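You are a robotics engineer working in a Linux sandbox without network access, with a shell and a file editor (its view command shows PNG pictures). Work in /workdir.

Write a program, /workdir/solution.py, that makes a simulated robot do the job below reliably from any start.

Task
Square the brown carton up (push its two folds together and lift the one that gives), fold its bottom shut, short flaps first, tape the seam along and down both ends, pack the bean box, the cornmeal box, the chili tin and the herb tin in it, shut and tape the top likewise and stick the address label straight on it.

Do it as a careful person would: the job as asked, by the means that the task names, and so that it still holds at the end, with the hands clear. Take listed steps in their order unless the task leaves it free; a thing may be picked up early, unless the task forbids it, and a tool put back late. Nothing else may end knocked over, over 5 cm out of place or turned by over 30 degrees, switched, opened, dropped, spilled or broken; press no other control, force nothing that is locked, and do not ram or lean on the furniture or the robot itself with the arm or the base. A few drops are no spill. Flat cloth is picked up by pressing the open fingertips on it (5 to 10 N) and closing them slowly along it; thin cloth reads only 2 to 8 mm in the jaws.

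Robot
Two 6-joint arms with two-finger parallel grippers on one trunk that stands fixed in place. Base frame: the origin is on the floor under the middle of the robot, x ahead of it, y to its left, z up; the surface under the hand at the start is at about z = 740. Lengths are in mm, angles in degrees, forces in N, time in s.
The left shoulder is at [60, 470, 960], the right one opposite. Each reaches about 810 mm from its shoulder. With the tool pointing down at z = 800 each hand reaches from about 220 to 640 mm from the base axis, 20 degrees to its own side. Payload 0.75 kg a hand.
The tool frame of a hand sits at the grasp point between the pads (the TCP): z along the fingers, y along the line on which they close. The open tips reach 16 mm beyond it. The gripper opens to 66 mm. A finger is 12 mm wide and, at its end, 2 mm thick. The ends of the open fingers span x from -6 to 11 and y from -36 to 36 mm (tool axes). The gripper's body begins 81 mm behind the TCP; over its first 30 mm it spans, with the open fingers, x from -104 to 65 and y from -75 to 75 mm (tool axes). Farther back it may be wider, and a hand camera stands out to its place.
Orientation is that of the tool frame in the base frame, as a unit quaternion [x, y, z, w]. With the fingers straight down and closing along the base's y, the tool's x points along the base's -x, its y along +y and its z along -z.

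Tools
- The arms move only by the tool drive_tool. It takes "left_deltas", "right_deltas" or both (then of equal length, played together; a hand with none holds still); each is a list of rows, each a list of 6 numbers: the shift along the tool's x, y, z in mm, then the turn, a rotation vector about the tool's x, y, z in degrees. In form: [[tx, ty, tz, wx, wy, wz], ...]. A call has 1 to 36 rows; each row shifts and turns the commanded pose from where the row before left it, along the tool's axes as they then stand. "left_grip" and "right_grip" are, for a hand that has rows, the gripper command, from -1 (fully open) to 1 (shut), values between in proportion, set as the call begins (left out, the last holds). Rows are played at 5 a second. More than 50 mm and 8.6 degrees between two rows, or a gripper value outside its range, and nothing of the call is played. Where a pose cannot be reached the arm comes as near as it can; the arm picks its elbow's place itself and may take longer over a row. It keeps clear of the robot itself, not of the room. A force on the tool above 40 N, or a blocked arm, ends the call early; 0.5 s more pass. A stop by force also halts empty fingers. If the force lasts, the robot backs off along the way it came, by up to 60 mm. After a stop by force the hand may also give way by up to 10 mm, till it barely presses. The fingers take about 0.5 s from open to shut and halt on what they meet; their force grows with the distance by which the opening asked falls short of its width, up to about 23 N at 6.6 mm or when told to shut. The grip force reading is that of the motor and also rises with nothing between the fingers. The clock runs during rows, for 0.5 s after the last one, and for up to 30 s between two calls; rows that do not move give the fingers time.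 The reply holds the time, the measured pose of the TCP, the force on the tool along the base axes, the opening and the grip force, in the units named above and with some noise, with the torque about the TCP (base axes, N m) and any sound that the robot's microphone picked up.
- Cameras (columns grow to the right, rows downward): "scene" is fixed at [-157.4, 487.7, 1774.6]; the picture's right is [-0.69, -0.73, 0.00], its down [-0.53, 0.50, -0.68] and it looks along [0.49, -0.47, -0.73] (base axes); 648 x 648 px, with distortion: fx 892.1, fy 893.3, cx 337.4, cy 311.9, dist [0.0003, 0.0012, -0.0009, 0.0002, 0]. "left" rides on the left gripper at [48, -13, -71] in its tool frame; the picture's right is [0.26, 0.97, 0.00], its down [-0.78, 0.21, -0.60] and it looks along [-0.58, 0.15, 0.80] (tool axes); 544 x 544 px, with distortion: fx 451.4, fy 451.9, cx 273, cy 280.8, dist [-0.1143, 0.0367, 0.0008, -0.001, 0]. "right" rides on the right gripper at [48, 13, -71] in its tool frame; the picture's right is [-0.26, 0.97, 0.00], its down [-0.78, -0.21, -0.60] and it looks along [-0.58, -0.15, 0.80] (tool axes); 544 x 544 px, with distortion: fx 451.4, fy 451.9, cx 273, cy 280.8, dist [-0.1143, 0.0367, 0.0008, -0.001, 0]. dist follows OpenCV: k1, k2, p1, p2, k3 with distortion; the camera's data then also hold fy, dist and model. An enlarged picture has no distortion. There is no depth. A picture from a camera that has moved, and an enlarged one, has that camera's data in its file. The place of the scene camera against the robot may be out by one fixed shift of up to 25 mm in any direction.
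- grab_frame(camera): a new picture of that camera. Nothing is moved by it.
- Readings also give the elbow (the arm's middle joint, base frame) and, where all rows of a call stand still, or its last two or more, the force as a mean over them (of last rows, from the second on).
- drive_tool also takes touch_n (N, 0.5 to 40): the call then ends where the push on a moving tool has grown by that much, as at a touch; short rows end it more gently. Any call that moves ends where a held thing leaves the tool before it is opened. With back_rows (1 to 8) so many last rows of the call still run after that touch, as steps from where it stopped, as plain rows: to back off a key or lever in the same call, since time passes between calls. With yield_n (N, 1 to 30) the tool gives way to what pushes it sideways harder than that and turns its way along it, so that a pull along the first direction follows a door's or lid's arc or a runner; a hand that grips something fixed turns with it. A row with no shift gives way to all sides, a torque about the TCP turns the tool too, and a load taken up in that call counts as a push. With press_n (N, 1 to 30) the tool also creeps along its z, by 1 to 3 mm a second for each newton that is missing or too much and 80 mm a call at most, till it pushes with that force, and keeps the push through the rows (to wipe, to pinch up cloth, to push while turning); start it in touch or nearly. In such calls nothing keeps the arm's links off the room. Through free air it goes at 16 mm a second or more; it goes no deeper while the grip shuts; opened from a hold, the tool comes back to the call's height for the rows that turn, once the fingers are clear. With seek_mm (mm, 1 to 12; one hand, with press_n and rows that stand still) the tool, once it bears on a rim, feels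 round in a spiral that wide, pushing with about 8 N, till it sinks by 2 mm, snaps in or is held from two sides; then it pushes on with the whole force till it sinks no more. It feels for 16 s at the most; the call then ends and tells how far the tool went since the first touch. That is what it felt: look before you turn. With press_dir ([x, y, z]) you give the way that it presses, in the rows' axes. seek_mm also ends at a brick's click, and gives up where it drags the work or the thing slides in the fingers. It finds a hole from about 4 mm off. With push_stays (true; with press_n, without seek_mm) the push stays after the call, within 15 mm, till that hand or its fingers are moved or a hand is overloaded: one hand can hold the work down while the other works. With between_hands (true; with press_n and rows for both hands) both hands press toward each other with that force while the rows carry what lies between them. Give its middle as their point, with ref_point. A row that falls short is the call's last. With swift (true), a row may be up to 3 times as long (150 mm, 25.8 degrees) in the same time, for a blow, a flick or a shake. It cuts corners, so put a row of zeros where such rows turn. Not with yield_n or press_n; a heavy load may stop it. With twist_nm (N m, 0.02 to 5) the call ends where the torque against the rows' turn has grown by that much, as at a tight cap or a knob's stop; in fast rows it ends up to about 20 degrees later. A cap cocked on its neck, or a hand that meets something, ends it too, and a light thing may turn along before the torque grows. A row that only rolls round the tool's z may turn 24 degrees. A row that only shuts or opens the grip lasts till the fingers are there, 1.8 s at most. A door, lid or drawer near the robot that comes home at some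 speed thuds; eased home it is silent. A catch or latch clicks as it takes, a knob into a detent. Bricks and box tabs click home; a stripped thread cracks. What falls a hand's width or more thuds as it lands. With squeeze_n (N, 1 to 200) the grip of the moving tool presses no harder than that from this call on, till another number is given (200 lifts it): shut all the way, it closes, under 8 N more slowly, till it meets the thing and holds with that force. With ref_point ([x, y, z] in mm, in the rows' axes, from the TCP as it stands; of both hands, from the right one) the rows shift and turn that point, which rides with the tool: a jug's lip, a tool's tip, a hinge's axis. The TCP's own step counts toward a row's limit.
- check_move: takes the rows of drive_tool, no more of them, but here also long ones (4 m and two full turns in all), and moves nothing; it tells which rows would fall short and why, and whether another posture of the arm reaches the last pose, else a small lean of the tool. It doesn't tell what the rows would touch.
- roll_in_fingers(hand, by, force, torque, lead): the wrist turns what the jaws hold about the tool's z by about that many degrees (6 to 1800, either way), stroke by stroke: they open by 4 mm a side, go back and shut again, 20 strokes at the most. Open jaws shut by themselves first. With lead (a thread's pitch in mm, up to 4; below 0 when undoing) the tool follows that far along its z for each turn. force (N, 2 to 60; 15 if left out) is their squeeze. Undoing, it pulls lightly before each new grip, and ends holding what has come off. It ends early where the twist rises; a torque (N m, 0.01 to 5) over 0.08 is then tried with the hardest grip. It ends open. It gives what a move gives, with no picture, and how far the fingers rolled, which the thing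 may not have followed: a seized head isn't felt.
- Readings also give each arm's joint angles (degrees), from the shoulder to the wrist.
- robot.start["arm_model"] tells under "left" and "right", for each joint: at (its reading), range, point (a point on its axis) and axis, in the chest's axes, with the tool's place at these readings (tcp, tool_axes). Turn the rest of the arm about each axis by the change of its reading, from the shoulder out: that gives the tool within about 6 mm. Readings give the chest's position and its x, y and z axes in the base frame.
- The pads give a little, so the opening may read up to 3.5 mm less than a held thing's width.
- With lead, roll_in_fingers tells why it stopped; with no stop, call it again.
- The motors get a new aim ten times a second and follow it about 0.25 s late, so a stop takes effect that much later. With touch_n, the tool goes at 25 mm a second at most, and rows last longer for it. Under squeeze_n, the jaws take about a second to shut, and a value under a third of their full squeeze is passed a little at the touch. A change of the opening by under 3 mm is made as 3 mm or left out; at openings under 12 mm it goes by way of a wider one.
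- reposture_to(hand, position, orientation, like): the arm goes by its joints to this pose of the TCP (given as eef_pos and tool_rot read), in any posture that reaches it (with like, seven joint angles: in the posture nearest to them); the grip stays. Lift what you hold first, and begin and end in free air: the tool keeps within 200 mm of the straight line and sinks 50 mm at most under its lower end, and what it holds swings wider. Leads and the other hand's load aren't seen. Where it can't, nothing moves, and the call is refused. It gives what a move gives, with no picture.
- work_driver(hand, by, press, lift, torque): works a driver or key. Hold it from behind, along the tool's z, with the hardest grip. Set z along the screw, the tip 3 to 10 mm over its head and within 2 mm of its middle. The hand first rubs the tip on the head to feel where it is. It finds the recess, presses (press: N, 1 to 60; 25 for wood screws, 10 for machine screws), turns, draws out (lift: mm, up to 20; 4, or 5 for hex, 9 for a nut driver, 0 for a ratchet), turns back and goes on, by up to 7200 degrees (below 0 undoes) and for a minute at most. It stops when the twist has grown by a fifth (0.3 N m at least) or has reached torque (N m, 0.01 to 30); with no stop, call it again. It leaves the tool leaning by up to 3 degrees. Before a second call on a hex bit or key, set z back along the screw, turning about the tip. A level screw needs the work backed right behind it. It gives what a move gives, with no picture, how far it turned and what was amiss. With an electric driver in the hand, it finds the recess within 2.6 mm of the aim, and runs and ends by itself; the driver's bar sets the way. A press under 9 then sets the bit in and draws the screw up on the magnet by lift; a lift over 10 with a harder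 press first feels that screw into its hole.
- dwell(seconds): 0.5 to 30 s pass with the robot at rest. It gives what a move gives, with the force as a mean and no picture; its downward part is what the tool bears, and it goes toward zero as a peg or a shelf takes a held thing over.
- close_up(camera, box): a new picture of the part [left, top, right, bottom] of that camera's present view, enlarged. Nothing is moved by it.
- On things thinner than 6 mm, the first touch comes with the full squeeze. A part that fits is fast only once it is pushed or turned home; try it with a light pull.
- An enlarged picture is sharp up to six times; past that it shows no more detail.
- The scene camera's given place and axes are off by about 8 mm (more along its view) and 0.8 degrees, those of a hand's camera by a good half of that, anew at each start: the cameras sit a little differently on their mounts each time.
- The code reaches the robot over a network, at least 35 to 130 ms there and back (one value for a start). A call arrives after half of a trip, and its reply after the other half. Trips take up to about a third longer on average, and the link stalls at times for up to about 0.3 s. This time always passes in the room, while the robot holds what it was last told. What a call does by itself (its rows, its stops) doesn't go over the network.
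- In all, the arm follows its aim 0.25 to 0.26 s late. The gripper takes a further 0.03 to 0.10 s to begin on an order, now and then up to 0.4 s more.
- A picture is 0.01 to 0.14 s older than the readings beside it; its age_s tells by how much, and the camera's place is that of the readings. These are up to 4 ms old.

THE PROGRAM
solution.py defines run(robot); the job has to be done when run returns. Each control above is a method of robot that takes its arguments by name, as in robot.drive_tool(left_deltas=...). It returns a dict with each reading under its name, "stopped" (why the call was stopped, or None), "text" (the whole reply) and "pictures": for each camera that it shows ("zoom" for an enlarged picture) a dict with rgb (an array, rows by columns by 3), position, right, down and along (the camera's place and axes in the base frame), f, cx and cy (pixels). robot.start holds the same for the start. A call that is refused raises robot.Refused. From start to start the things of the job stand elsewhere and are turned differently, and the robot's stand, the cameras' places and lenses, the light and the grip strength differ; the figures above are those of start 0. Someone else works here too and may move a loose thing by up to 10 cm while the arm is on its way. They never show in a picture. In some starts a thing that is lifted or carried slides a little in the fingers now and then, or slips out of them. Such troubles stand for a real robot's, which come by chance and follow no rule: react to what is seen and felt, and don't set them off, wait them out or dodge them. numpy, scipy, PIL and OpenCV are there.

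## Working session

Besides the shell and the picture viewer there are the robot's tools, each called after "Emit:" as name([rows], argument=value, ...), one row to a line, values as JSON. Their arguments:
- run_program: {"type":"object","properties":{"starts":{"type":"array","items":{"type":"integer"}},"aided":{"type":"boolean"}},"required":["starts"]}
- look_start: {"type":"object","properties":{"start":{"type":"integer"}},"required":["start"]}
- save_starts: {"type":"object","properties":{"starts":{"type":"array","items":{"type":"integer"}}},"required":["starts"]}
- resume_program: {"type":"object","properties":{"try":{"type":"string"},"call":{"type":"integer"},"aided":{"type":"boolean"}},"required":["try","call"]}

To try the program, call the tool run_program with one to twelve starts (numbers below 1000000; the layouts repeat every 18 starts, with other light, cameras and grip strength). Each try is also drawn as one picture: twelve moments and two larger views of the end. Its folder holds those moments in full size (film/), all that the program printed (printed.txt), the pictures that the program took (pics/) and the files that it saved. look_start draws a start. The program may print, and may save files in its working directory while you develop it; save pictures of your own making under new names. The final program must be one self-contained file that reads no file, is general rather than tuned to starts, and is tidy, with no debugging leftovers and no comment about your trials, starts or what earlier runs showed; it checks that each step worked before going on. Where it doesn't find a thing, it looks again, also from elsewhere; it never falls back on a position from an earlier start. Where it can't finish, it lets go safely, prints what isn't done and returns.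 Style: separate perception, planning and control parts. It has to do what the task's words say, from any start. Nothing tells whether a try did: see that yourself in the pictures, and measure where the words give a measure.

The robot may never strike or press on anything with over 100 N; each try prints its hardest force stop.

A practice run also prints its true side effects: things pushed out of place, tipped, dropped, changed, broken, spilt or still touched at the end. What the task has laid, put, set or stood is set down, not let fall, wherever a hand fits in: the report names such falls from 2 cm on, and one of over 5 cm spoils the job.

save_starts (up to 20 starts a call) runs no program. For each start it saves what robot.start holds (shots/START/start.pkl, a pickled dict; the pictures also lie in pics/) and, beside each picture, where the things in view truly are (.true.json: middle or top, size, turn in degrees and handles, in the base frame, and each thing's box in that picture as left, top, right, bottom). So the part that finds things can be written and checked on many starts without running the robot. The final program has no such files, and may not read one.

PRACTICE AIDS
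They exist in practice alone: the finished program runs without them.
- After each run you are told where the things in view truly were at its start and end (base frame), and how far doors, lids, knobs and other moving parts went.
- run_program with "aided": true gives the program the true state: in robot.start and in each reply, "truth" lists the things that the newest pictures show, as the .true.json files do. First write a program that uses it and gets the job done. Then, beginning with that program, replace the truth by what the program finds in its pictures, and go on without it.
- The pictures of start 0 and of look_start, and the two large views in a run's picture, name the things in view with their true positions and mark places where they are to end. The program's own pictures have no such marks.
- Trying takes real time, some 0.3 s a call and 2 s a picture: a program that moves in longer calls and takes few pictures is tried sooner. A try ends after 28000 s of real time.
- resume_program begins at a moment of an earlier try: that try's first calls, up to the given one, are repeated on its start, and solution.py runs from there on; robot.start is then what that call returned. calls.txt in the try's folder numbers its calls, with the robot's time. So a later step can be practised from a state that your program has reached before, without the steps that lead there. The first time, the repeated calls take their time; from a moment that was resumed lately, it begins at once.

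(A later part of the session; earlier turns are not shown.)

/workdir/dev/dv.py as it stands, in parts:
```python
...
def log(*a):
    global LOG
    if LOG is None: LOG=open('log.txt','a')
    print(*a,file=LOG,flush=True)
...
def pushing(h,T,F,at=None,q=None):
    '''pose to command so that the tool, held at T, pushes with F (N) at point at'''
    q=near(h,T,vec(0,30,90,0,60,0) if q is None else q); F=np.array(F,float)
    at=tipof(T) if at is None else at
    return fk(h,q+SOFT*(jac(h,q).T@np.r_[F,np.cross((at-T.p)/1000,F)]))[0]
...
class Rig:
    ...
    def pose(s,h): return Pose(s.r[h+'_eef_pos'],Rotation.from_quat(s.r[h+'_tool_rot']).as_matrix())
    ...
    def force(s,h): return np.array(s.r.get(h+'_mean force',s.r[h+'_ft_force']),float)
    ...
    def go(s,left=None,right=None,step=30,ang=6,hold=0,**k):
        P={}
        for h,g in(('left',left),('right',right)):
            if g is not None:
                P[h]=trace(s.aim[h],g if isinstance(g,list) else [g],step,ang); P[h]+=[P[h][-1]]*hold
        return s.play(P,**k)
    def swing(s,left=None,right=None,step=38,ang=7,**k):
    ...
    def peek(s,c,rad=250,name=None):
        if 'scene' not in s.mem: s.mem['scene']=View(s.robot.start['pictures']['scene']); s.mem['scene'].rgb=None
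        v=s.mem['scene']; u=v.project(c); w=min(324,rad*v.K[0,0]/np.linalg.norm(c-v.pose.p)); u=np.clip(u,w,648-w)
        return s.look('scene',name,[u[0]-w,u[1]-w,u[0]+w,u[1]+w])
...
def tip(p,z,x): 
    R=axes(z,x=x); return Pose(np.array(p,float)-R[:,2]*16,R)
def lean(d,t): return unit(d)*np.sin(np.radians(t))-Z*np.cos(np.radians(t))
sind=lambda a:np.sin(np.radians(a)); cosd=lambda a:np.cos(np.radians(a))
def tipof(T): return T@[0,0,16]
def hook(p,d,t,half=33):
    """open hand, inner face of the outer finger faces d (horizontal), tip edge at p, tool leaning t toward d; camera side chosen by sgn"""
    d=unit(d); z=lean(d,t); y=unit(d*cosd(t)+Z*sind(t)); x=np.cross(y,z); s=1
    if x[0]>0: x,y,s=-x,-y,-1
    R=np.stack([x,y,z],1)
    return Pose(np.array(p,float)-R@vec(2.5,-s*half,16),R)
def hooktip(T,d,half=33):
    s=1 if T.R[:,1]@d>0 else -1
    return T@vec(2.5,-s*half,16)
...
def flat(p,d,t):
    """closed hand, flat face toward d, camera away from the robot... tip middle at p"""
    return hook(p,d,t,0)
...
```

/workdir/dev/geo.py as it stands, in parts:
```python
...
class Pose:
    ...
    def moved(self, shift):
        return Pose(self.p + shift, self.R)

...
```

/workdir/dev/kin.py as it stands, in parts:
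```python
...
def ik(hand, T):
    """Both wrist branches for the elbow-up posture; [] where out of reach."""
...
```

```bash
cd /workdir && ./last 5 320
```

```text
/workdir/runs/024_start11
#16 r [ 365. -242.  910.] e [ 0.2 -1.8 -1. ] [ 0. -0.  0.] F [ 0. -2.  4.] M [-0.1, 0.02, -0.02] op 66.1 q [ 29   6 113  16  53  20]
   ANG 70.6 [371.0, -109.0, 742.0] 0 [ 362.4 -270.   144.8]
#18 r [ 364. -265.  899.] e [-0.7 -0.9 -1.4] [ 0.  0. -0.] F [ 4.  0. -0.] M [-0.12, 0.04, -0.02] op 66.1 q [ 26   5 117  17  52  16]
   ANG 60.7 [370.0, -109.0, 742.0] 0 [ 361.  -292.8  133.4]
#20 r [ 365. -230.  916.] e [ 0.8 -4.3 -0.1] [0. 0. 0.] F [-2. -4.  1.] M [-0.02, -0.02, 0.01] op 66.1 q [ 31   6 111  16  54  23]
   ANG 75.1 [371.0, -109.0, 744.0] 1 [ 362.8 -257.6  150.4]
#22 r [ 368. -227.  914.] e [ 3.  -1.4 15.8] [ 1. -1. -0.] F [-5. -8. 31.] M [-1.24, 0.47, -0.04] op 66.1 q [ 31   6 112  16  52  22]
   ANG 76.7 [372.0, -109.0, 742.0] 0 [ 365.3 -254.2  148.7]
#24 l [351.  97. 909.] e [-1.1  0.  -5.3] [ 1. -0. -0.] F [ 3. -4. -1.] M [-0.02, -0.05, -0.01] op 0.0 q [ 44  16 101  26  46  28]
   ANG 76.6 [373.0, -108.0, 742.0] 0 [ 365.8 -253.9  148.7]
#26 r [ 364. -190.  904.] e [-0.7 -1.   0.9] [0. 0. 0.] F [-3. -3. -0.] M [0.03, -0.03, 0.02] op 66.1 q [ 36  11 107  15  52  27]
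   ANG 30.1 [372.0, -47.0, 742.0] 0 [ 361.3 -217.9  138.7]
#28 r [ 364. -151.  899.] e [-0.4 -0.8  1.3] [0. 0. 0.] F [-3. -3. -0.] M [0.02, 0.05, 0.01] op 66.1 q [ 41  15 101  14  53  32]
   ANG 30.1 [372.0, -47.0, 742.0] 0 [ 361.6 -178.8  134. ]
#30 r [ 363. -243.  902.] e [-1.1  0.7 -0.9] [0. 1. 0.] F [ 3.  2. -1.] M [-0.05, 0.04, -0.03] op 66.1 q [ 29   7 114  17  52  19]
   ANG 30.1 [372.0, -47.0, 742.0] 0 [ 360.8 -270.5  137. ]
#32 r [ 363. -270.  961.] e [-1.8  0.9 -0.2] [0. 0. 0.] F [-0.  0. -2.] M [0.03, -0.01, -0.05] op 66.1 q [ 25   0 111  15  63  19]
   ANG 30.1 [372.0, -47.0, 742.0] 0 [ 360.2 -297.3  195.6]
```

View /workdir/pics/a.jpg

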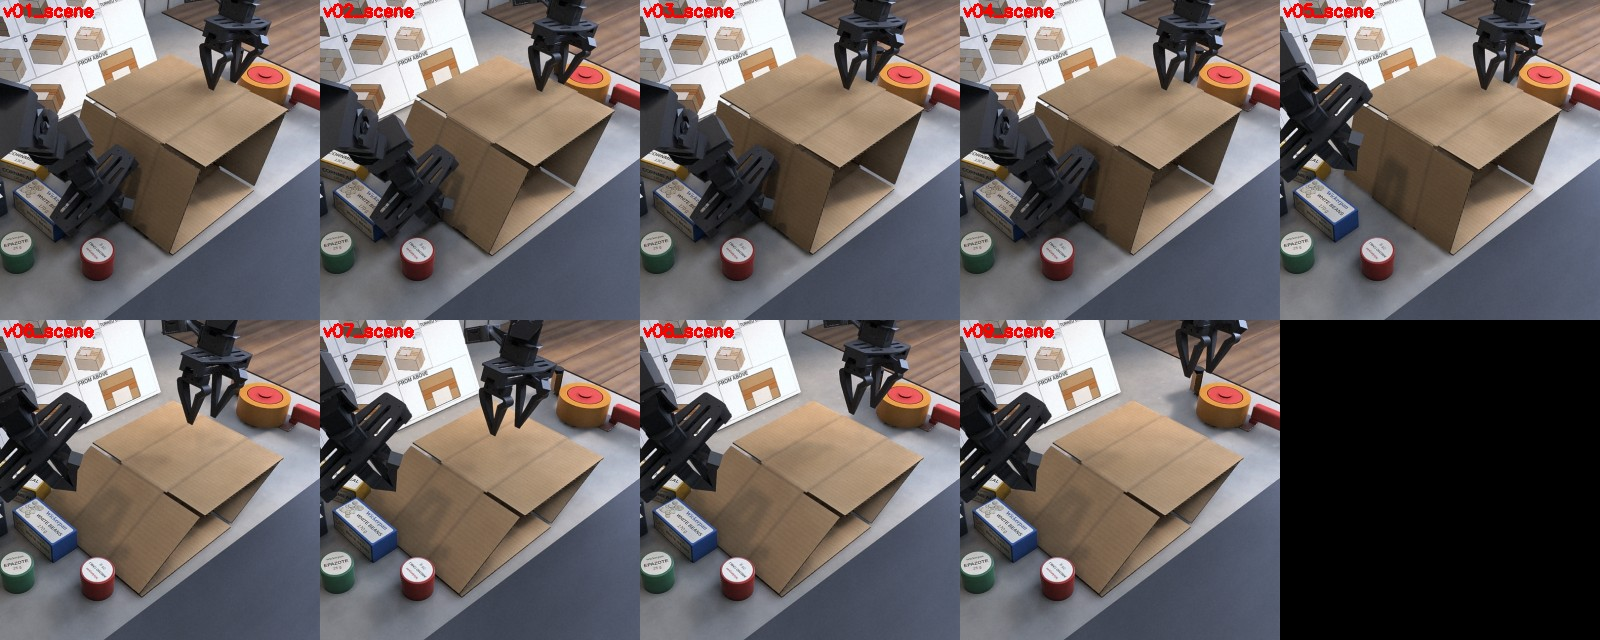

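```bash
cd /workdir && cat > dev/exp.py <<'E'
from dv import *
def run(robot):
    g=Rig(robot,('023_start11',15)); c=vec(372,-130,800); zl,zr=g.mem['z']; a,b=g.mem['off']
    L=lambda y,z,t=27:flat((350,y,z),-Y,t)
    R=lambda y,z,t=15:hook((360,y,z),Y,t)
    def ang():
        g.peek(c,280); t=g.truth; log('   ANG',t['brown carton left wall']['now'],t['brown carton']['centre'],t['brown carton']['tilt'],hooktip(g.pose('right'),Y)-[0,0,zr])
    y0=-90
    C=lambda phi,dy=0,dz=0,t=15:R(y0-220-150*cosd(phi)+dy,zr+5+150*sind(phi)+dz,t)
    g.go(left=L(y0-4,zl+1,30),right=C(72,4,0),step=6); ang()
    g.go(left=L(y0-4,zl+1,42),right=C(88,6,0),step=5); ang()
    g.go(right=C(88,6,0,-4),step=5,ang=3,hold=2); ang()
    g.go(left=[L(y0+20,790,42),L(y0+120,880,35)]); ang()
    for p0,p1 in ((90,105),(105,125)):
        g.go(right=[C(p,6,0,-4) for p in range(p0,p1+1,5)],step=5,hold=3); ang()
    for p0,p1 in ((125,105),(105,90),(90,75)):
        g.go(right=[C(p,6,3,-4) for p in range(p0,p1-1,-5)],step=5,hold=3); ang()
    g.go(right=C(75,0,50),hold=20); ang()
E
```

```text
(no output)
```

Emit:
resume_program(try="023_start11", call=15, aided=true)

```text
start 11: the program ran to its end; ended at 61 s after 20 calls; force stops 0; side effects: none; picture: runs/025_start11/film.png
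truly, at the start (base frame, mm): brown carton middle [372.0, -107.0, 742.0], turned -90.0 degrees; bean box middle [430.0, 91.0, 760.0], turned -176.0 degrees; brown carton inside top [327.0, -107.0, 818.0], turned -90.0 degrees; cornmeal box middle [554.0, 62.0, 760.0], turned -156.0 degrees; chili tin middle [297.0, 93.0, 760.0], turned 0.0 degrees; herb tin middle [383.0, 175.0, 760.0], turned -113.0 degrees; address label middle [502.0, 193.0, 815.0], turned -90.0 degrees; label feeder middle [528.0, 193.0, 777.0], turned -90.0 degrees; brown carton left bottom flap middle [287.0, -72.0, 748.0], turned to 0.0 degrees (shut 90.0, open 0.0); brown carton left wall middle [372.0, -72.0, 748.0], turned to 2.0 degrees (shut 90.0, open 0.0); brown carton front bottom flap middle [283.0, -107.0, 742.0], turned to 0.0 degrees (shut 90.0, open 0.0); brown carton back wall middle [372.0, -257.0, 751.0], turned to 178.0 degrees (shut 90.0, open 0.0); brown carton back bottom flap middle [283.0, -257.0, 751.0], turned to 0.0 degrees (shut 90.0, open 0.0); brown carton left top flap middle [457.0, -72.0, 748.0], turned to 0.0 degrees (shut 90.0, open 0.0); brown carton front top flap middle [461.0, -107.0, 742.0], turned to 0.0 degrees (shut 90.0, open 0.0); wooden tray middle [347.0, 440.0, 752.0], turned -90.0 degrees
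truly, at the end (base frame, mm): brown carton middle [384.0, -197.0, 742.0], turned -92.0 degrees; bean box middle [430.0, 91.0, 760.0], turned -176.0 degrees; cornmeal box middle [554.0, 62.0, 760.0], turned -156.0 degrees; chili tin middle [297.0, 93.0, 760.0], turned 0.0 degrees; herb tin middle [383.0, 175.0, 760.0], turned -113.0 degrees; address label middle [502.0, 193.0, 815.0], turned -90.0 degrees; brown carton back wall middle [382.0, -245.0, 888.0], turned to 108.8 degrees (shut 90.0, open 0.0); brown carton back bottom flap middle [294.0, -243.0, 888.0], turned to 0.0 degrees (shut 90.0, open 0.0); brown carton right wall middle [380.0, -333.0, 814.0], turned to 71.2 degrees (shut 90.0, open 0.0); brown carton back top flap middle [471.0, -248.0, 888.0], turned to 0.0 degrees (shut 90.0, open 0.0); brown carton right bottom flap middle [295.0, -330.0, 814.0], turned to -0.0 degrees (shut 90.0, open 0.0); brown carton left wall middle [387.0, -110.0, 815.0], turned to 71.2 degrees (shut 90.0, open 0.0); brown carton left bottom flap middle [302.0, -107.0, 815.0], turned to 0.0 degrees (shut 90.0, open 0.0); brown carton right top flap middle [465.0, -336.0, 814.0], turned to -0.0 degrees (shut 90.0, open 0.0); brown carton left top flap middle [472.0, -112.0, 815.0], turned to 0.0 degrees (shut 90.0, open 0.0); label feeder middle [528.0, 193.0, 777.0], turned -90.0 degrees
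truly, parts that move: brown carton left bottom flap turns from 90 (shut) to 0 (open) degrees: 0 at the start, 0 to 0 on the way, 0 at the end; brown carton left wall turns from 90 (shut) to 0 (open) degrees: 2 at the start, 2 to 126.4 on the way, 71.2 at the end; brown carton front bottom flap turns from 90 (shut) to 0 (open) degrees: 0 at the start, 0 to 0.3 on the way, 0.3 at the end; brown carton back wall turns from 90 (shut) to 0 (open) degrees: 178 at the start, 53.6 to 178 on the way, 108.8 at the end; brown carton back bottom flap turns from 90 (shut) to 0 (open) degrees: 0 at the start, 0 to 0 on the way, 0 at the end; brown carton left top flap turns from 90 (shut) to 0 (open) degrees: 0 at the start, 0 to 0 on the way, 0 at the end; brown carton front top flap turns from 90 (shut) to 0 (open) degrees: 0 at the start, 0 to 0 on the way, 0 at the end; brown carton right wall turns from 90 (shut) to 0 (open) degrees: 76.5 at the start, 71.2 to 126.4 on the way, 71.2 at the end
```

```bash
cd /workdir && ./last 5 320
```

```text
/workdir/runs/025_start11
#16 l [371. -74. 751.] e [18.5 11.7 -1.2] [ 1. -1.  1.] F [-3. 13.  7.] M [0.04, -0.1, 0.05] op 0.0 q [55 56 63 24 37 39]
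#16 r [ 360. -325.  911.] e [-2.5 -0.6 -1.5] [1. 1. 0.] F [ 4.  0. -0.] M [-0.08, 0.04, -0.01] op 66.1 q [ 16   0 121  18  56   6]
   ANG 71.3 [382.0, -197.0, 742.0] 0 [ 357.4 -352.7  146. ]
#18 l [369. -74. 748.] e [16.3  9.3 -1.4] [ 1. -0.  1.] F [1. 3. 2.] M [0.03, 0.0, -0.04] op 0.0 q [53 54 74 56 27  8]
#18 r [ 362. -284.  920.] e [-0.3 -2.5 -0.3] [1. 0. 0.] F [-3. -4.  0.] M [-0.01, -0.05, 0.04] op 66.1 q [ 23   1 117  17  56  14]
   ANG 88.2 [382.0, -198.0, 743.0] 0 [ 359.6 -311.5  154.3]
#20 r [ 363. -273.  916.] e [0.5 2.1 5.8] [ 1. -0.  0.] F [-4. -3.  8.] M [0.19, 0.17, 0.09] op 65.8 q [ 34   7 109  -3  64  35]
   ANG 89.3 [383.0, -198.0, 742.0] 0 [ 360.8 -307.   160.2]
#22 l [351.  39. 887.] e [-1.1 -0.3 -6. ] [ 1.  0. -0.] F [ 3. -4. -2.] M [-0.05, -0.04, 0.02] op 0.0 q [47 24 97 37 38 21]
   ANG 89.4 [383.0, -198.0, 742.0] 0 [ 360.9 -306.8  160.2]
#24 r [ 365. -230.  909.] e [2.2 1.2 4.7] [ 1. -1.  0.] F [-2. -2.  4.] M [0.13, -0.03, 0.03] op 65.8 q [ 39  12 103  -3  65  40]
   ANG 106.2 [383.0, -198.0, 742.0] 0 [ 362.4 -263.7  154.1]
#26 r [ 366. -183.  886.] e [4.  0.6 3.6] [ 1. -0. -0.] F [-2. -3.  2.] M [0.04, 0.0, 0.04] op 66.1 q [44 20 96 -2 65 45]
   ANG 126.4 [383.0, -198.0, 742.0] 0 [ 364.  -217.2  131.1]
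#28 r [ 362. -229.  909.] e [-1.   2.2  1.7] [1. 0. 0.] F [2. 3. 3.] M [0.13, -0.02, -0.03] op 66.1 q [ 40  12 103  -2  66  40]
   ANG 106.5 [380.0, -198.0, 742.0] 0 [ 359.3 -262.8  154.3]
#30 r [ 361. -266.  916.] e [-1.4  4.3  2.7] [1. 0. 1.] F [0. 2. 5.] M [0.17, 0.11, 0.03] op 66.1 q [ 35   8 108  -2  65  36]
   ANG 92.2 [381.0, -198.0, 742.0] 0 [ 359.  -299.6  160.2]
#32 r [ 363. -308.  911.] e [0.8 1.2 3.1] [1. 0. 0.] F [0. 1. 6.] M [0.18, 0.11, 0.01] op 65.8 q [ 29   5 113  -3  63  31]
   ANG 75.4 [384.0, -197.0, 742.0] 0 [ 361.  -341.5  155.7]
#34 r [ 362. -321.  963.] e [-0.6  0.1 -2.2] [1. 1. 0.] F [3. 1. 0.] M [-0.01, 0.06, 0.0] op 66.1 q [ 17  -3 115  16  65  10]
   ANG 71.2 [384.0, -197.0, 742.0] 0 [ 359.2 -348.5  197.4]
```

View /workdir/pics/a.jpg

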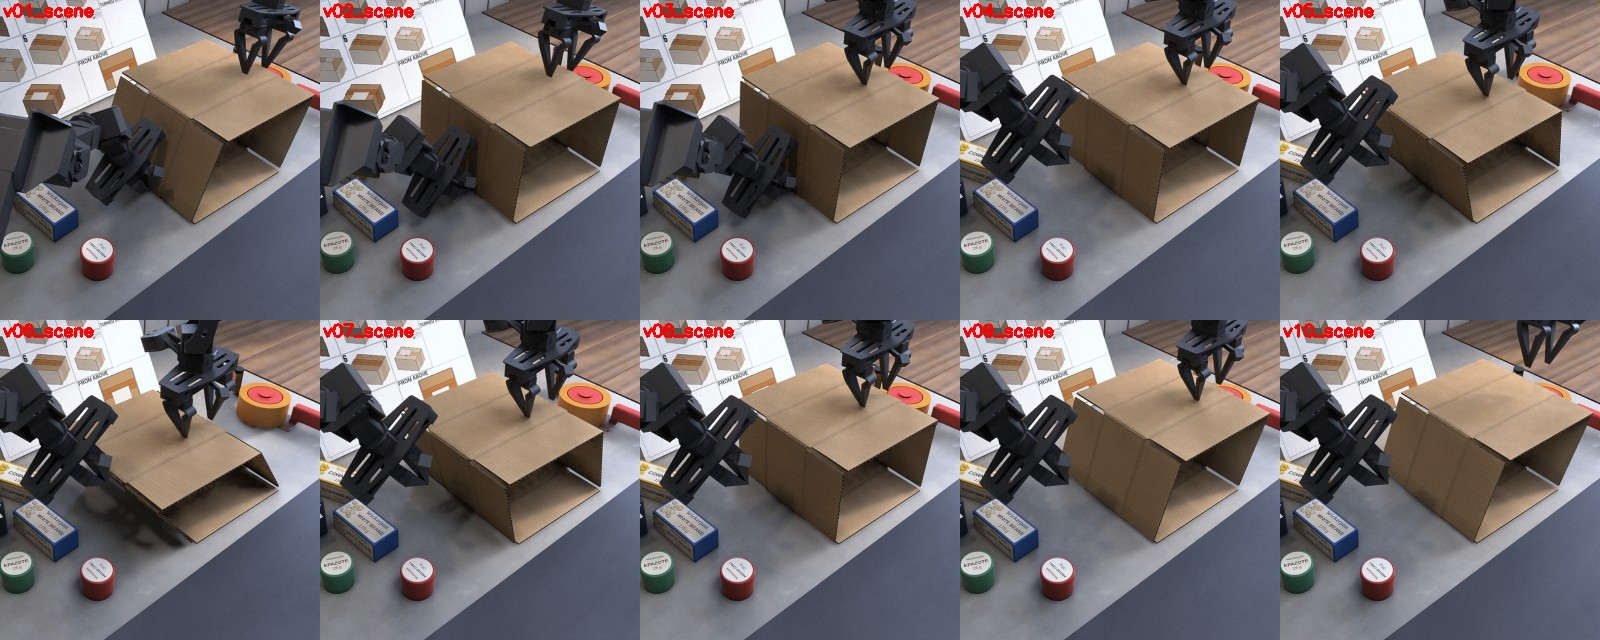

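```bash
cd /workdir && cat > dev/exp.py <<'E'
from dv import *
def run(robot):
    g=Rig(robot,('025_start11',27)); c=vec(372,-130,800); zl,zr=g.mem['z']; a,b=g.mem['off']
    R=lambda y,z,t=15:hook((360,y,z),Y,t)
    def ang():
        g.peek(c,280); t=g.truth; log('   ANG',t['brown carton left wall']['now'],t['brown carton']['centre'],t['brown carton']['tilt'],hooktip(g.pose('right'),Y)-[0,0,zr])
    y0=-90
    C=lambda phi,dy=0,dz=0,t=15:R(y0-220-150*cosd(phi)+dy,zr+5+150*sind(phi)+dz,t)
    g.go(right=[C(p,6,0,-4) for p in range(130,146,5)],step=5,hold=3); ang()
    g.go(right=[C(p,6,3,-4) for p in range(140,99,-5)],step=5,hold=3); ang()
    g.go(right=C(100,6,30,-4),step=3,hold=10); ang()
    g.go(right=C(100,6,30,-4),step=3,hold=30); ang()
    p0=g.truth['brown carton left wall']['now']
    g.go(right=[C(p0,6,20,-4),C(p0,6,0,-4)],step=5,hold=3); ang()
    g.go(right=[C(p,6,0,-4) for p in np.linspace(p0,160,14)],step=8,hold=3); ang()
    g.go(right=[C(p,6,3,-4) for p in range(155,104,-5)],step=8,hold=3); ang()
    g.go(right=C(105,6,30,-4),step=3,hold=10); ang()
E
```

```text
(no output)
```

Emit:
resume_program(try="025_start11", call=27, aided=true)

```text
start 11: the program ran to its end; ended at 89 s after 17 calls; force stops 2, the hardest at 44 N; side effects: none; picture: runs/026_start11/film.png
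truly, at the start (base frame, mm): brown carton middle [372.0, -107.0, 742.0], turned -90.0 degrees; bean box middle [430.0, 91.0, 760.0], turned -176.0 degrees; brown carton inside top [327.0, -107.0, 818.0], turned -90.0 degrees; cornmeal box middle [554.0, 62.0, 760.0], turned -156.0 degrees; chili tin middle [297.0, 93.0, 760.0], turned 0.0 degrees; herb tin middle [383.0, 175.0, 760.0], turned -113.0 degrees; address label middle [502.0, 193.0, 815.0], turned -90.0 degrees; label feeder middle [528.0, 193.0, 777.0], turned -90.0 degrees; brown carton left bottom flap middle [287.0, -72.0, 748.0], turned to 0.0 degrees (shut 90.0, open 0.0); brown carton left wall middle [372.0, -72.0, 748.0], turned to 2.0 degrees (shut 90.0, open 0.0); brown carton front bottom flap middle [283.0, -107.0, 742.0], turned to 0.0 degrees (shut 90.0, open 0.0); brown carton back wall middle [372.0, -257.0, 751.0], turned to 178.0 degrees (shut 90.0, open 0.0); brown carton back bottom flap middle [283.0, -257.0, 751.0], turned to 0.0 degrees (shut 90.0, open 0.0); brown carton left top flap middle [457.0, -72.0, 748.0], turned to 0.0 degrees (shut 90.0, open 0.0); brown carton front top flap middle [461.0, -107.0, 742.0], turned to 0.0 degrees (shut 90.0, open 0.0); wooden tray middle [347.0, 440.0, 752.0], turned -90.0 degrees
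truly, at the end (base frame, mm): brown carton middle [386.0, -174.0, 742.0], turned -93.0 degrees; bean box middle [430.0, 91.0, 760.0], turned -176.0 degrees; cornmeal box middle [554.0, 62.0, 760.0], turned -156.0 degrees; chili tin middle [297.0, 93.0, 760.0], turned 0.0 degrees; herb tin middle [383.0, 175.0, 760.0], turned -113.0 degrees; address label middle [502.0, 193.0, 815.0], turned -90.0 degrees; brown carton back wall middle [387.0, -168.0, 895.0], turned to 87.7 degrees (shut 90.0, open 0.0); brown carton back bottom flap middle [298.0, -164.0, 895.0], turned to 0.0 degrees (shut 90.0, open 0.0); brown carton right wall middle [381.0, -283.0, 819.0], turned to 92.3 degrees (shut 90.0, open 0.0); brown carton left bottom flap middle [307.0, -55.0, 819.0], turned to -0.0 degrees (shut 90.0, open 0.0); brown carton left wall middle [391.0, -59.0, 819.0], turned to 92.3 degrees (shut 90.0, open 0.0); brown carton back top flap middle [475.0, -172.0, 895.0], turned to 0.0 degrees (shut 90.0, open 0.0); brown carton right bottom flap middle [296.0, -279.0, 819.0], turned to -0.0 degrees (shut 90.0, open 0.0); brown carton right top flap middle [466.0, -287.0, 819.0], turned to 0.0 degrees (shut 90.0, open 0.0); brown carton left top flap middle [476.0, -63.0, 819.0], turned to -0.0 degrees (shut 90.0, open 0.0); brown carton front bottom flap middle [297.0, -170.0, 742.0], turned to 0.5 degrees (shut 90.0, open 0.0)
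truly, parts that move: brown carton left bottom flap turns from 90 (shut) to 0 (open) degrees: 0 at the start, 0 to 0 on the way, -0 at the end; brown carton left wall turns from 90 (shut) to 0 (open) degrees: 2 at the start, 2 to 135 on the way, 92.3 at the end; brown carton front bottom flap turns from 90 (shut) to 0 (open) degrees: 0 at the start, 0 to 0.5 on the way, 0.5 at the end; brown carton back wall turns from 90 (shut) to 0 (open) degrees: 178 at the start, 45 to 178 on the way, 87.7 at the end; brown carton back bottom flap turns from 90 (shut) to 0 (open) degrees: 0 at the start, 0 to 0 on the way, 0 at the end; brown carton left top flap turns from 90 (shut) to 0 (open) degrees: 0 at the start, 0 to 0 on the way, -0 at the end; brown carton front top flap turns from 90 (shut) to 0 (open) degrees: 0 at the start, 0 to 0 on the way, 0 at the end; brown carton right wall turns from 90 (shut) to 0 (open) degrees: 76.5 at the start, 71.3 to 135 on the way, 92.3 at the end
```

```bash
cd /workdir && ./last 5 320
```

```text
/workdir/runs/026_start11
#28 r [ 373. -147.  871.] e [10.6 -0.1 24.8] [ 2. -2. -0.] F [ -7. -12.  25.] M [0.58, 0.34, 0.28] op 64.4 q [47 25 91 -2 63 48]
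   ANG 135.0 [388.0, -179.0, 742.0] 0 [ 370.8 -180.7  114.5]
#30 r [ 361. -239.  912.] e [-1.5  4.7  1.1] [ 1. -0.  0.] F [2. 3. 3.] M [0.09, 0.08, 0.02] op 66.1 q [ 38  11 104  -2  65  39]
   ANG 102.9 [379.0, -199.0, 742.0] 0 [ 358.8 -273.1  156.3]
#32 r [ 362. -244.  936.] e [-0.8  0.  -1.1] [0. 0. 0.] F [-0.  0. -2.] M [0.01, 0.0, -0.03] op 66.1 q [ 38   9 102  -3  71  39]
   ANG 89.4 [379.0, -199.0, 742.0] 0 [ 359.2 -277.9  181.5]
#34 r [ 363. -244.  938.] e [0.2 0.4 0.3] [0. 0. 0.] F [ 0.  0. -2.] M [0.03, -0.05, -0.02] op 66.1 q [ 38   9 102  -2  71  39]
   ANG 89.4 [379.0, -199.0, 742.0] 0 [ 360.3 -277.4  182.8]
#36 r [ 363. -269.  915.] e [0.3 2.9 5.3] [ 1. -0.  0.] F [-3.  0. 12.] M [0.38, 0.2, 0.08] op 65.8 q [ 35   8 108  -2  65  36]
   ANG 90.4 [379.0, -199.0, 742.0] 0 [ 360.4 -302.4  159.6]
#38 r [ 379. -132.  870.] e [16.7 -2.8 59. ] [ 4. -3. -1.] F [5. 4. 2.] M [0.07, 0.04, -0.06] op 66.1 q [47 26 89 -2 61 49]
    {'stopped': 'stopped in row 26 (right hand): the force on the tool passed its limit at 41 N (the rea
   ANG 135.0 [392.0, -166.0, 742.0] 0 [ 377.2 -164.7  112.8]
#40 r [ 379. -131.  870.] e [ 16.5  99.8 -37.5] [ 4. -4. -1.] F [0. 0. 4.] M [0.1, 0.08, 0.05] op 65.8 q [48 26 89 -3 61 50]
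    {'stopped': 'stopped in row 7 (right hand): the force on the tool passed its limit at 44 N (the read
   ANG 135.0 [392.0, -165.0, 742.0] 0 [ 377.1 -164.3  113.1]
#42 r [ 361. -220.  925.] e [-2.8  1.1 -3.4] [ 0.  0. -0.] F [ 4.  4. -1.] M [0.05, 0.01, -0.08] op 66.1 q [ 41  12 100  -2  69  42]
#43 r [ 361. -232.  932.] e [-1.1 -0.7 -2.9] [ 0.  0. -0.] F [ 3.  3. -0.] M [0.0, -0.01, -0.01] op 66.1 q [ 39  11 100  -2  71  40]
   ANG 92.3 [386.0, -174.0, 742.0] 0 [ 358.8 -265.8  177. ]
```

```bash
cd /workdir
cat > dev/exp.py <<'E'
from dv import *
def run(robot):
    g=Rig(robot,('026_start11',35)); c=vec(372,-190,850)
    def ang():
        g.peek(c,280); t=g.truth; log('   ANG',t['brown carton left wall']['now'],t['brown carton']['centre'],t['brown carton']['tilt'],t['brown carton']['yaw'],t['brown carton left wall']['axis'])
    def H(p,d,t=55): return tip(p,lean(d,t),-Z)
    L=lambda x,z,o=0:H((x,-85+o,z),-Y); R=lambda x,z,o=0:H((x,-313-o,z),Y)
    for h,f in(('left',L),('right',R)):
        for z in(800,915): log(h,ik(h,f(343,z)))
    g.go(right=g.aim['right'].moved(vec(0,-60,60)),grip={'right':1})
    g.swing(left=L(343,900,60),right=R(341,960,60))
    g.go(left=L(343,805,20),right=R(341,805,20))
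    def both(x,z,F):
        return pushing('left',L(x,z),-Y*F,q=g.qa['left']),pushing('right',R(x,z),Y*F,q=g.qa['right'])
    def through(*S,**k):
        P=[both(*s) for s in S]; g.go(left=[p[0] for p in P],right=[p[1] for p in P],**k); ang()
    through((343,805,0),(343,805,6),step=4,hold=2)
    for z in (840,880,915,930):
        through((343,z,6),step=6,hold=3)
E
```

```text
(no output)
```

Emit:
resume_program(try="026_start11", call=35, aided=true)

```text
start 11: the program ran to its end; ended at 87 s after 13 calls; force stops 0; side effects: none; picture: runs/027_start11/film.png
truly, at the start (base frame, mm): brown carton middle [372.0, -107.0, 742.0], turned -90.0 degrees; bean box middle [430.0, 91.0, 760.0], turned -176.0 degrees; brown carton inside top [327.0, -107.0, 818.0], turned -90.0 degrees; cornmeal box middle [554.0, 62.0, 760.0], turned -156.0 degrees; chili tin middle [297.0, 93.0, 760.0], turned 0.0 degrees; herb tin middle [383.0, 175.0, 760.0], turned -113.0 degrees; address label middle [502.0, 193.0, 815.0], turned -90.0 degrees; label feeder middle [528.0, 193.0, 777.0], turned -90.0 degrees; brown carton left bottom flap middle [287.0, -72.0, 748.0], turned to 0.0 degrees (shut 90.0, open 0.0); brown carton left wall middle [372.0, -72.0, 748.0], turned to 2.0 degrees (shut 90.0, open 0.0); brown carton front bottom flap middle [283.0, -107.0, 742.0], turned to 0.0 degrees (shut 90.0, open 0.0); brown carton back wall middle [372.0, -257.0, 751.0], turned to 178.0 degrees (shut 90.0, open 0.0); brown carton back bottom flap middle [283.0, -257.0, 751.0], turned to 0.0 degrees (shut 90.0, open 0.0); brown carton left top flap middle [457.0, -72.0, 748.0], turned to 0.0 degrees (shut 90.0, open 0.0); brown carton front top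 flap middle [461.0, -107.0, 742.0], turned to 0.0 degrees (shut 90.0, open 0.0); wooden tray middle [347.0, 440.0, 752.0], turned -90.0 degrees
truly, at the end (base frame, mm): brown carton middle [380.0, -148.0, 742.0], turned -94.0 degrees; bean box middle [430.0, 91.0, 760.0], turned -176.0 degrees; brown carton inside top [335.0, -145.0, 818.0], turned -94.0 degrees; cornmeal box middle [554.0, 62.0, 760.0], turned -156.0 degrees; chili tin middle [297.0, 93.0, 760.0], turned 0.0 degrees; herb tin middle [383.0, 175.0, 760.0], turned -113.0 degrees; address label middle [502.0, 193.0, 815.0], turned -90.0 degrees; brown carton back bottom flap middle [288.0, -185.0, 889.0], turned to 0.1 degrees (shut 90.0, open 0.0); brown carton left bottom flap middle [301.0, -52.0, 816.0], turned to -0.0 degrees (shut 90.0, open 0.0); brown carton back wall middle [377.0, -190.0, 889.0], turned to 106.6 degrees (shut 90.0, open 0.0); brown carton left wall middle [386.0, -58.0, 816.0], turned to 73.4 degrees (shut 90.0, open 0.0); brown carton right wall middle [371.0, -281.0, 815.0], turned to 73.4 degrees (shut 90.0, open 0.0); brown carton right bottom flap middle [286.0, -275.0, 815.0], turned to -0.0 degrees (shut 90.0, open 0.0); brown carton left top flap middle [470.0, -63.0, 816.0], turned to -0.0 degrees (shut 90.0, open 0.0); brown carton back top flap middle [465.0, -196.0, 889.0], turned to 0.1 degrees (shut 90.0, open 0.0); brown carton front bottom flap middle [291.0, -142.0, 742.0], turned to 0.4 degrees (shut 90.0, open 0.0)
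truly, parts that move: brown carton left bottom flap turns from 90 (shut) to 0 (open) degrees: 0 at the start, 0 to 0 on the way, -0 at the end; brown carton left wall turns from 90 (shut) to 0 (open) degrees: 2 at the start, 2 to 135 on the way, 73.4 at the end; brown carton front bottom flap turns from 90 (shut) to 0 (open) degrees: 0 at the start, 0 to 0.5 on the way, 0.4 at the end; brown carton back wall turns from 90 (shut) to 0 (open) degrees: 178 at the start, 45 to 178 on the way, 106.6 at the end; brown carton back bottom flap turns from 90 (shut) to 0 (open) degrees: 0 at the start, 0 to 0.1 on the way, 0.1 at the end; brown carton left top flap turns from 90 (shut) to 0 (open) degrees: 0 at the start, 0 to 0 on the way, -0 at the end; brown carton front top flap turns from 90 (shut) to 0 (open) degrees: 0 at the start, 0 to 0 on the way, 0 at the end; brown carton right wall turns from 90 (shut) to 0 (open) degrees: 126.4 at the start, 59.4 to 135 on the way, 73.4 at the end
```

```bash
cd /workdir && ./last 5 320
```

```text
/workdir/runs/027_start11
left [array([  53.2,   44.9,   88.5,   93.9,   29.5, -117.8]), array([ 53.2,  44.9,  88.5, -86.1, -29.5,  62.2])]
left [array([ 53.2,  31.9,  86.9,  69.1,  31.7, -89.1]), array([  53.2,   31.9,   86.9, -110.9,  -31.7,   90.9])]
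right [array([  -4. ,   25.2,  135. ,   73.1,   58.7, -156.6]), array([  -4. ,   25.2,  135. , -106.9,  -58.7,   23.4])]
right [array([  -4. ,    3.2,  133.2,   61.8,   67.9, -132.1]), array([  -4. ,    3.2,  133.2, -118.2,  -67.9,   47.9])]
#36 r [ 362. -307.  995.] e [-0.9 -2.9 -2.1] [0. 0. 0.] F [-0. -0. -2.] M [0.0, -0.06, 0.0] op 0.0 q [ 30   0 103  -3  79  30]
#37 l [346. -10. 906.] e [ 2.6  1.5 -3.3] [ 1. -0.  0.] F [ 1. -1.  1.] M [0.02, 0.04, -0.05] op 0.0 q [  48   26  100   78   33 -104]
#37 r [ 341. -384.  968.] e [-0.4  1.6 -0.9] [1. 0. 0.] F [ 3. -0. -0.] M [-0.13, 0.0, -0.06] op 0.0 q [ -15   -1  128   53   81 -129]
#38 l [346. -50. 813.] e [ 2.7  2.3 -1.5] [ 1. -0.  0.] F [-2.  4.  2.] M [0.04, 0.04, -0.04] op 0.0 q [  51   42   93   95   30 -121]
#38 r [ 342. -342.  817.] e [0.9 4.1 2.5] [1. 0. 0.] F [-1. -0.  2.] M [0.01, 0.04, 0.04] op 0.0 q [  -7   24  134   69   61 -156]
#39 l [338. -78. 816.] e [ 5.6  2.9 -3.8] [ 1. -0.  1.] F [-1.  4.  1.] M [0.04, -0.06, 0.04] op 0.0 q [  54   44   87   92   28 -115]
#39 r [ 340. -317.  815.] e [ 0.4  2.2 -0.1] [ 1.  0. -0.] F [ 0. -3. -1.] M [-0.08, -0.08, -0.05] op 0.0 q [  -2   24  134   73   59 -155]
   ANG 59.7 [379.0, -181.0, 762.0] 11 -93.0 [-1.0, 0.06, 0.0]
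#41 l [336. -78. 846.] e [ 4.4  2.3 -8.4] [ 1. -1.  0.] F [ 3. -3. -3.] M [-0.01, -0.05, 0.08] op 0.0 q [  54   40   87   85   29 -108]
#41 r [ 338. -317.  850.] e [-1.1  2.4 -0.3] [1. 0. 0.] F [ 3. -1. -3.] M [-0.09, -0.11, 0.0] op 0.0 q [  -2   17  135   69   61 -148]
   ANG 59.4 [380.0, -171.0, 763.0] 11 -93.0 [-1.0, 0.06, 0.0]
#43 l [335. -77. 884.] e [ 3.3  3.2 -9.4] [ 1. -0.  0.] F [-0.  2. -2.] M [-0.02, -0.05, 0.05] op 0.0 q [ 54  36  87  75  30 -97]
#43 r [ 339. -317.  890.] e [-0.5  2.   0.2] [ 1. -0.  0.] F [-0. -1. -3.] M [-0.03, -0.07, -0.06] op 0.0 q [  -2    9  134   65   65 -140]
   ANG 60.8 [383.0, -158.0, 762.0] 11 -93.0 [-1.0, 0.04, 0.0]
#45 l [334. -78. 917.] e [  2.4   2.1 -10.6] [ 1. -0. -0.] F [ 0.  0. -3.] M [-0.02, -0.05, 0.02] op 0.0 q [ 54  32  86  68  31 -88]
#45 r [ 340. -316.  925.] e [-0.   2.3  0.1] [ 1. -0.  0.] F [-0. -0. -3.] M [0.01, -0.09, -0.04] op 0.0 q [  -2    3  133   63   68 -132]
   ANG 73.4 [380.0, -148.0, 742.0] 0 -94.0 [-1.0, 0.07, 0.0]
#47 l [334. -78. 932.] e [  2.3   1.8 -10.8] [ 1. -0. -0.] F [ 0.  0. -3.] M [-0.01, -0.03, 0.03] op 0.0 q [ 54  31  85  65  32 -84]
#47 r [ 339. -317.  941.] e [-0.7  2.2  0.3] [ 1. -0.  0.] F [-1. -0. -3.] M [-0.02, -0.07, -0.02] op 0.0 q [  -2    1  132   61   70 -129]
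   ANG 73.4 [380.0, -148.0, 742.0] 0 -94.0 [-1.0, 0.07, 0.0]
```

View /workdir/pics/a.jpg

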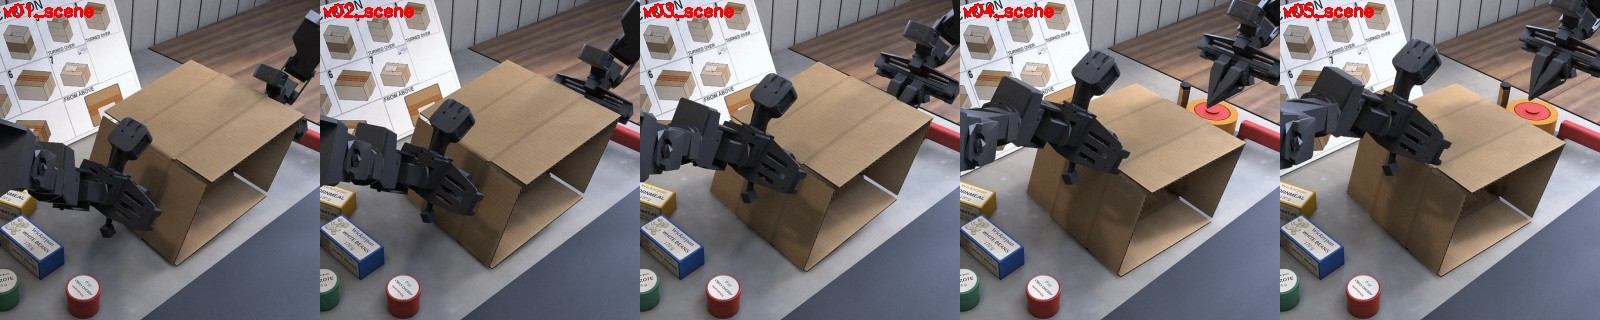

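```bash
cd /workdir && python - <<'E'
s=open('dev/exp.py').read()
i=s.index("    through((343,805,0)")
s=s[:i]+'''    ang()
    for o in (8,3,0,-2,-4,-6):
        g.go(left=L(343,805,o),right=R(341,805,o),step=3,hold=2); ang(); log(tipof(g.pose('left')),tipof(g.pose('right')))
'''
s=s.replace("    for h,f in(('left',L),('right',R)):\n        for z in(800,915): log(h,ik(h,f(343,z)))\n","")
open('dev/exp.py','w').write(s)
E
```

```text
(no output)
```

Emit:
resume_program(try="026_start11", call=35, aided=true)

```text
start 11: the program ran to its end; ended at 83 s after 16 calls; force stops 0; side effects: parcel right is still touched; parcel left is still touched; picture: runs/028_start11/film.png
truly, at the start (base frame, mm): brown carton middle [372.0, -107.0, 742.0], turned -90.0 degrees; bean box middle [430.0, 91.0, 760.0], turned -176.0 degrees; brown carton inside top [327.0, -107.0, 818.0], turned -90.0 degrees; cornmeal box middle [554.0, 62.0, 760.0], turned -156.0 degrees; chili tin middle [297.0, 93.0, 760.0], turned 0.0 degrees; herb tin middle [383.0, 175.0, 760.0], turned -113.0 degrees; address label middle [502.0, 193.0, 815.0], turned -90.0 degrees; label feeder middle [528.0, 193.0, 777.0], turned -90.0 degrees; brown carton left bottom flap middle [287.0, -72.0, 748.0], turned to 0.0 degrees (shut 90.0, open 0.0); brown carton left wall middle [372.0, -72.0, 748.0], turned to 2.0 degrees (shut 90.0, open 0.0); brown carton front bottom flap middle [283.0, -107.0, 742.0], turned to 0.0 degrees (shut 90.0, open 0.0); brown carton back wall middle [372.0, -257.0, 751.0], turned to 178.0 degrees (shut 90.0, open 0.0); brown carton back bottom flap middle [283.0, -257.0, 751.0], turned to 0.0 degrees (shut 90.0, open 0.0); brown carton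 left top flap middle [457.0, -72.0, 748.0], turned to 0.0 degrees (shut 90.0, open 0.0); brown carton front top flap middle [461.0, -107.0, 742.0], turned to 0.0 degrees (shut 90.0, open 0.0); wooden tray middle [347.0, 440.0, 752.0], turned -90.0 degrees
truly, at the end (base frame, mm): brown carton middle [378.0, -194.0, 742.0], turned -94.0 degrees; bean box middle [430.0, 91.0, 760.0], turned -176.0 degrees; cornmeal box middle [554.0, 62.0, 760.0], turned -156.0 degrees; chili tin middle [297.0, 93.0, 760.0], turned 0.0 degrees; herb tin middle [383.0, 175.0, 760.0], turned -113.0 degrees; address label middle [502.0, 193.0, 815.0], turned -90.0 degrees; brown carton left wall middle [385.0, -84.0, 819.0], turned to 88.4 degrees (shut 90.0, open 0.0); brown carton right wall middle [370.0, -308.0, 819.0], turned to 88.4 degrees (shut 90.0, open 0.0); brown carton right bottom flap middle [285.0, -302.0, 818.0], turned to -0.0 degrees (shut 90.0, open 0.0); brown carton left bottom flap middle [300.0, -79.0, 819.0], turned to 0.0 degrees (shut 90.0, open 0.0); brown carton left top flap middle [470.0, -90.0, 819.0], turned to -0.0 degrees (shut 90.0, open 0.0); brown carton right top flap middle [455.0, -313.0, 818.0], turned to -0.0 degrees (shut 90.0, open 0.0); brown carton back wall middle [377.0, -198.0, 895.0], turned to 91.6 degrees (shut 90.0, open 0.0); brown carton front bottom flap middle [289.0, -188.0, 742.0], turned to 0.5 degrees (shut 90.0, open 0.0); brown carton back bottom flap middle [289.0, -192.0, 895.0], turned to 0.0 degrees (shut 90.0, open 0.0); brown carton front top flap middle [466.0, -200.0, 742.0], turned to 0.0 degrees (shut 90.0, open 0.0)
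truly, parts that move: brown carton left bottom flap turns from 90 (shut) to 0 (open) degrees: 0 at the start, 0 to 0 on the way, 0 at the end; brown carton left wall turns from 90 (shut) to 0 (open) degrees: 2 at the start, 2 to 135 on the way, 88.4 at the end; brown carton front bottom flap turns from 90 (shut) to 0 (open) degrees: 0 at the start, 0 to 0.5 on the way, 0.5 at the end; brown carton back wall turns from 90 (shut) to 0 (open) degrees: 178 at the start, 45 to 178 on the way, 91.6 at the end; brown carton back bottom flap turns from 90 (shut) to 0 (open) degrees: 0 at the start, 0 to 0 on the way, 0 at the end; brown carton left top flap turns from 90 (shut) to 0 (open) degrees: 0 at the start, 0 to 0 on the way, -0 at the end; brown carton front top flap turns from 90 (shut) to 0 (open) degrees: 0 at the start, 0 to 0 on the way, 0 at the end; brown carton back top flap turns from 90 (shut) to 0 (open) degrees: 0 at the start, 0 to 0 on the way, 0 at the end
```

```bash
cd /workdir && ./last 4 400
```

```text
/workdir/runs/028_start11
#36 r [ 362. -307.  995.] e [-0.9 -2.8 -2.3] [0. 0. 0.] F [-0. -0. -2.] M [0.0, -0.06, 0.0] op 0.0 q [ 30   0 102  -3  79  30]
#37 l [346. -10. 907.] e [ 3.   1.4 -2.1] [ 1. -0.  0.] F [ 1. -1.  1.] M [0.03, 0.04, -0.03] op 0.0 q [  48   26  100   79   33 -104]
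#37 r [ 341. -385.  969.] e [-0.4  1.4 -0.5] [1. 0. 0.] F [ 3. -0. -0.] M [-0.13, 0.0, -0.06] op 0.0 q [ -15   -1  128   53   81 -128]
#38 l [346. -50. 813.] e [ 2.6  2.3 -1.4] [ 1. -0.  0.] F [-2.  4.  2.] M [0.04, 0.05, -0.04] op 0.0 q [  51   42   93   95   30 -121]
#38 r [ 343. -342.  816.] e [1.7 4.4 1.9] [1. 0. 0.] F [-0. -0.  2.] M [0.02, 0.05, 0.04] op 0.0 q [  -7   24  134   69   61 -156]
   ANG 89.4 [379.0, -199.0, 742.0] 0 -92.0 [-1.0, 0.03, 0.0]
#40 l [347. -62. 812.] e [ 4.4  2.2 -1.9] [ 0. -1.  0.] F [-2.  4.  1.] M [-0.05, -0.01, -0.05] op 0.0 q [  52   43   90   93   29 -118]
#40 r [ 342. -331.  815.] e [0.6 3.4 0.5] [ 1.  0. -0.] F [ 2. -1. -0.] M [0.04, 0.02, 0.02] op 0.0 q [  -5   24  135   72   60 -156]
   ANG 89.4 [379.0, -199.0, 742.0] 0 -92.0 [-1.0, 0.03, 0.0]
[347.6 -74.7 803. ] [ 341.6 -317.4  805.8]
#42 l [347. -67. 812.] e [ 4.1  2.  -2.4] [ 1. -1.  0.] F [-3.  4.  1.] M [-0.06, 0.01, -0.02] op 0.0 q [  52   44   88   92   29 -116]
#42 r [ 342. -325.  815.] e [0.5 3.9 0.6] [ 1.  0. -0.] F [ 1. -1.  0.] M [0.01, -0.02, 0.09] op 0.0 q [  -4   24  135   73   59 -156]
   ANG 89.3 [379.0, -194.0, 742.0] 0 -93.0 [-1.0, 0.05, 0.0]
[347.2 -79.9 802.5] [ 341.5 -311.9  805.9]
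#44 l [349. -68. 810.] e [ 5.8  4.2 -4.2] [ 1. -1.  0.] F [-3.  7.  2.] M [-0.03, 0.01, -0.04] op 0.0 q [  52   44   88   91   28 -115]
#44 r [ 342. -326.  814.] e [ 1.2  0.5 -0.2] [ 1. -0. -0.] F [ 1. -4.  0.] M [0.03, 0.02, 0.04] op 0.0 q [  -4   24  135   73   59 -156]
   ANG 88.8 [379.0, -194.0, 742.0] 0 -93.0 [-1.0, 0.05, 0.0]
[349.  -80.6 800.6] [ 342.3 -312.3  805. ]
#46 l [350. -68. 809.] e [ 7.2  5.9 -5. ] [ 1. -1.  1.] F [-3.  8.  2.] M [-0.02, 0.02, -0.04] op 0.0 q [  52   44   87   90   28 -115]
#46 r [ 343. -326.  814.] e [ 2.3 -1.8 -0.7] [ 1. -0. -1.] F [ 1. -5.  0.] M [0.03, 0.0, 0.08] op 0.0 q [  -4   24  135   73   59 -156]
   ANG 88.6 [379.0, -194.0, 742.0] 0 -93.0 [-1.0, 0.05, 0.0]
[350.4 -80.9 799.8] [ 343.5 -312.7  804.5]
#48 l [352. -68. 808.] e [ 9.4  8.  -6.1] [ 1. -1.  1.] F [-3.  9.  2.] M [0.0, 0.02, -0.04] op 0.0 q [  52   45   87   90   28 -114]
#48 r [ 344. -326.  813.] e [ 3.4 -3.5 -1.1] [ 1. -0. -1.] F [ 1. -7.  0.] M [-0.02, 0.01, 0.1] op 0.0 q [  -4   24  135   74   58 -156]
   ANG 88.5 [379.0, -194.0, 742.0] 0 -93.0 [-1.0, 0.05, 0.0]
[352.7 -80.8 798.6] [ 344.7 -312.4  804.1]
#50 l [356. -68. 807.] e [13.5 10.3 -7.4] [ 1. -1.  1.] F [-3. 11.  2.] M [-0.01, 0.02, -0.01] op 0.0 q [  52   45   87   89   28 -114]
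#50 r [ 344. -325.  813.] e [ 3.4 -5.1 -1.6] [ 1. -0. -1.] F [ 1. -8. -1.] M [-0.03, 0.01, 0.11] op 0.0 q [  -4   24  135   74   58 -156]
   ANG 88.4 [378.0, -194.0, 742.0] 0 -94.0 [-1.0, 0.07, 0.0]
[356.9 -80.5 797.3] [ 344.7 -312.   803.5]
```

```bash
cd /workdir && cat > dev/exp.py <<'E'
from dv import *
def run(robot):
    g=Rig(robot); g.quiet=True
    g.go(left=g.aim['left'].moved(vec(0,100,0)))
    def test(name,P,pt,grip,z0):
        g.swing(right=P(vec(360,-250,850)),grip={'right':grip})
        for N in (0,20):
            z=z0+(25 if N==0 else 0); F=[]
            g.go(right=P(vec(360,-250,z0+25)))
            f=lambda y:pushing('right',P(vec(360,y,z)),-Z*N,pt(P(vec(360,y,z))),q=g.qa['right'])
            g.go(right=f(-250),step=4)
            for y in (-215,-275,-250):
                g.go(right=f(y),step=4); F.append(g.force('right')); g.peek(vec(372,-150,750),250)
                if N: log('   ',name,pt(g.pose('right')),g.truth['brown carton']['centre'],g.truth['brown carton']['yaw'])
            log(name,N,F)
        g.go(right=P(vec(360,-250,850)))
    test('upright',lambda p:tip(p,-Z,-X),tipof,1,747)
    test('side',lambda p:tip(p,lean(X,30),-X),tipof,1,750)
    test('outer',lambda p:flat(p,Y,30),tipof,1,748)
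    test('hook',lambda p:hook(p,Y,15),lambda T:hooktip(T,Y),-1,747)
E
```

```text
(no output)
```

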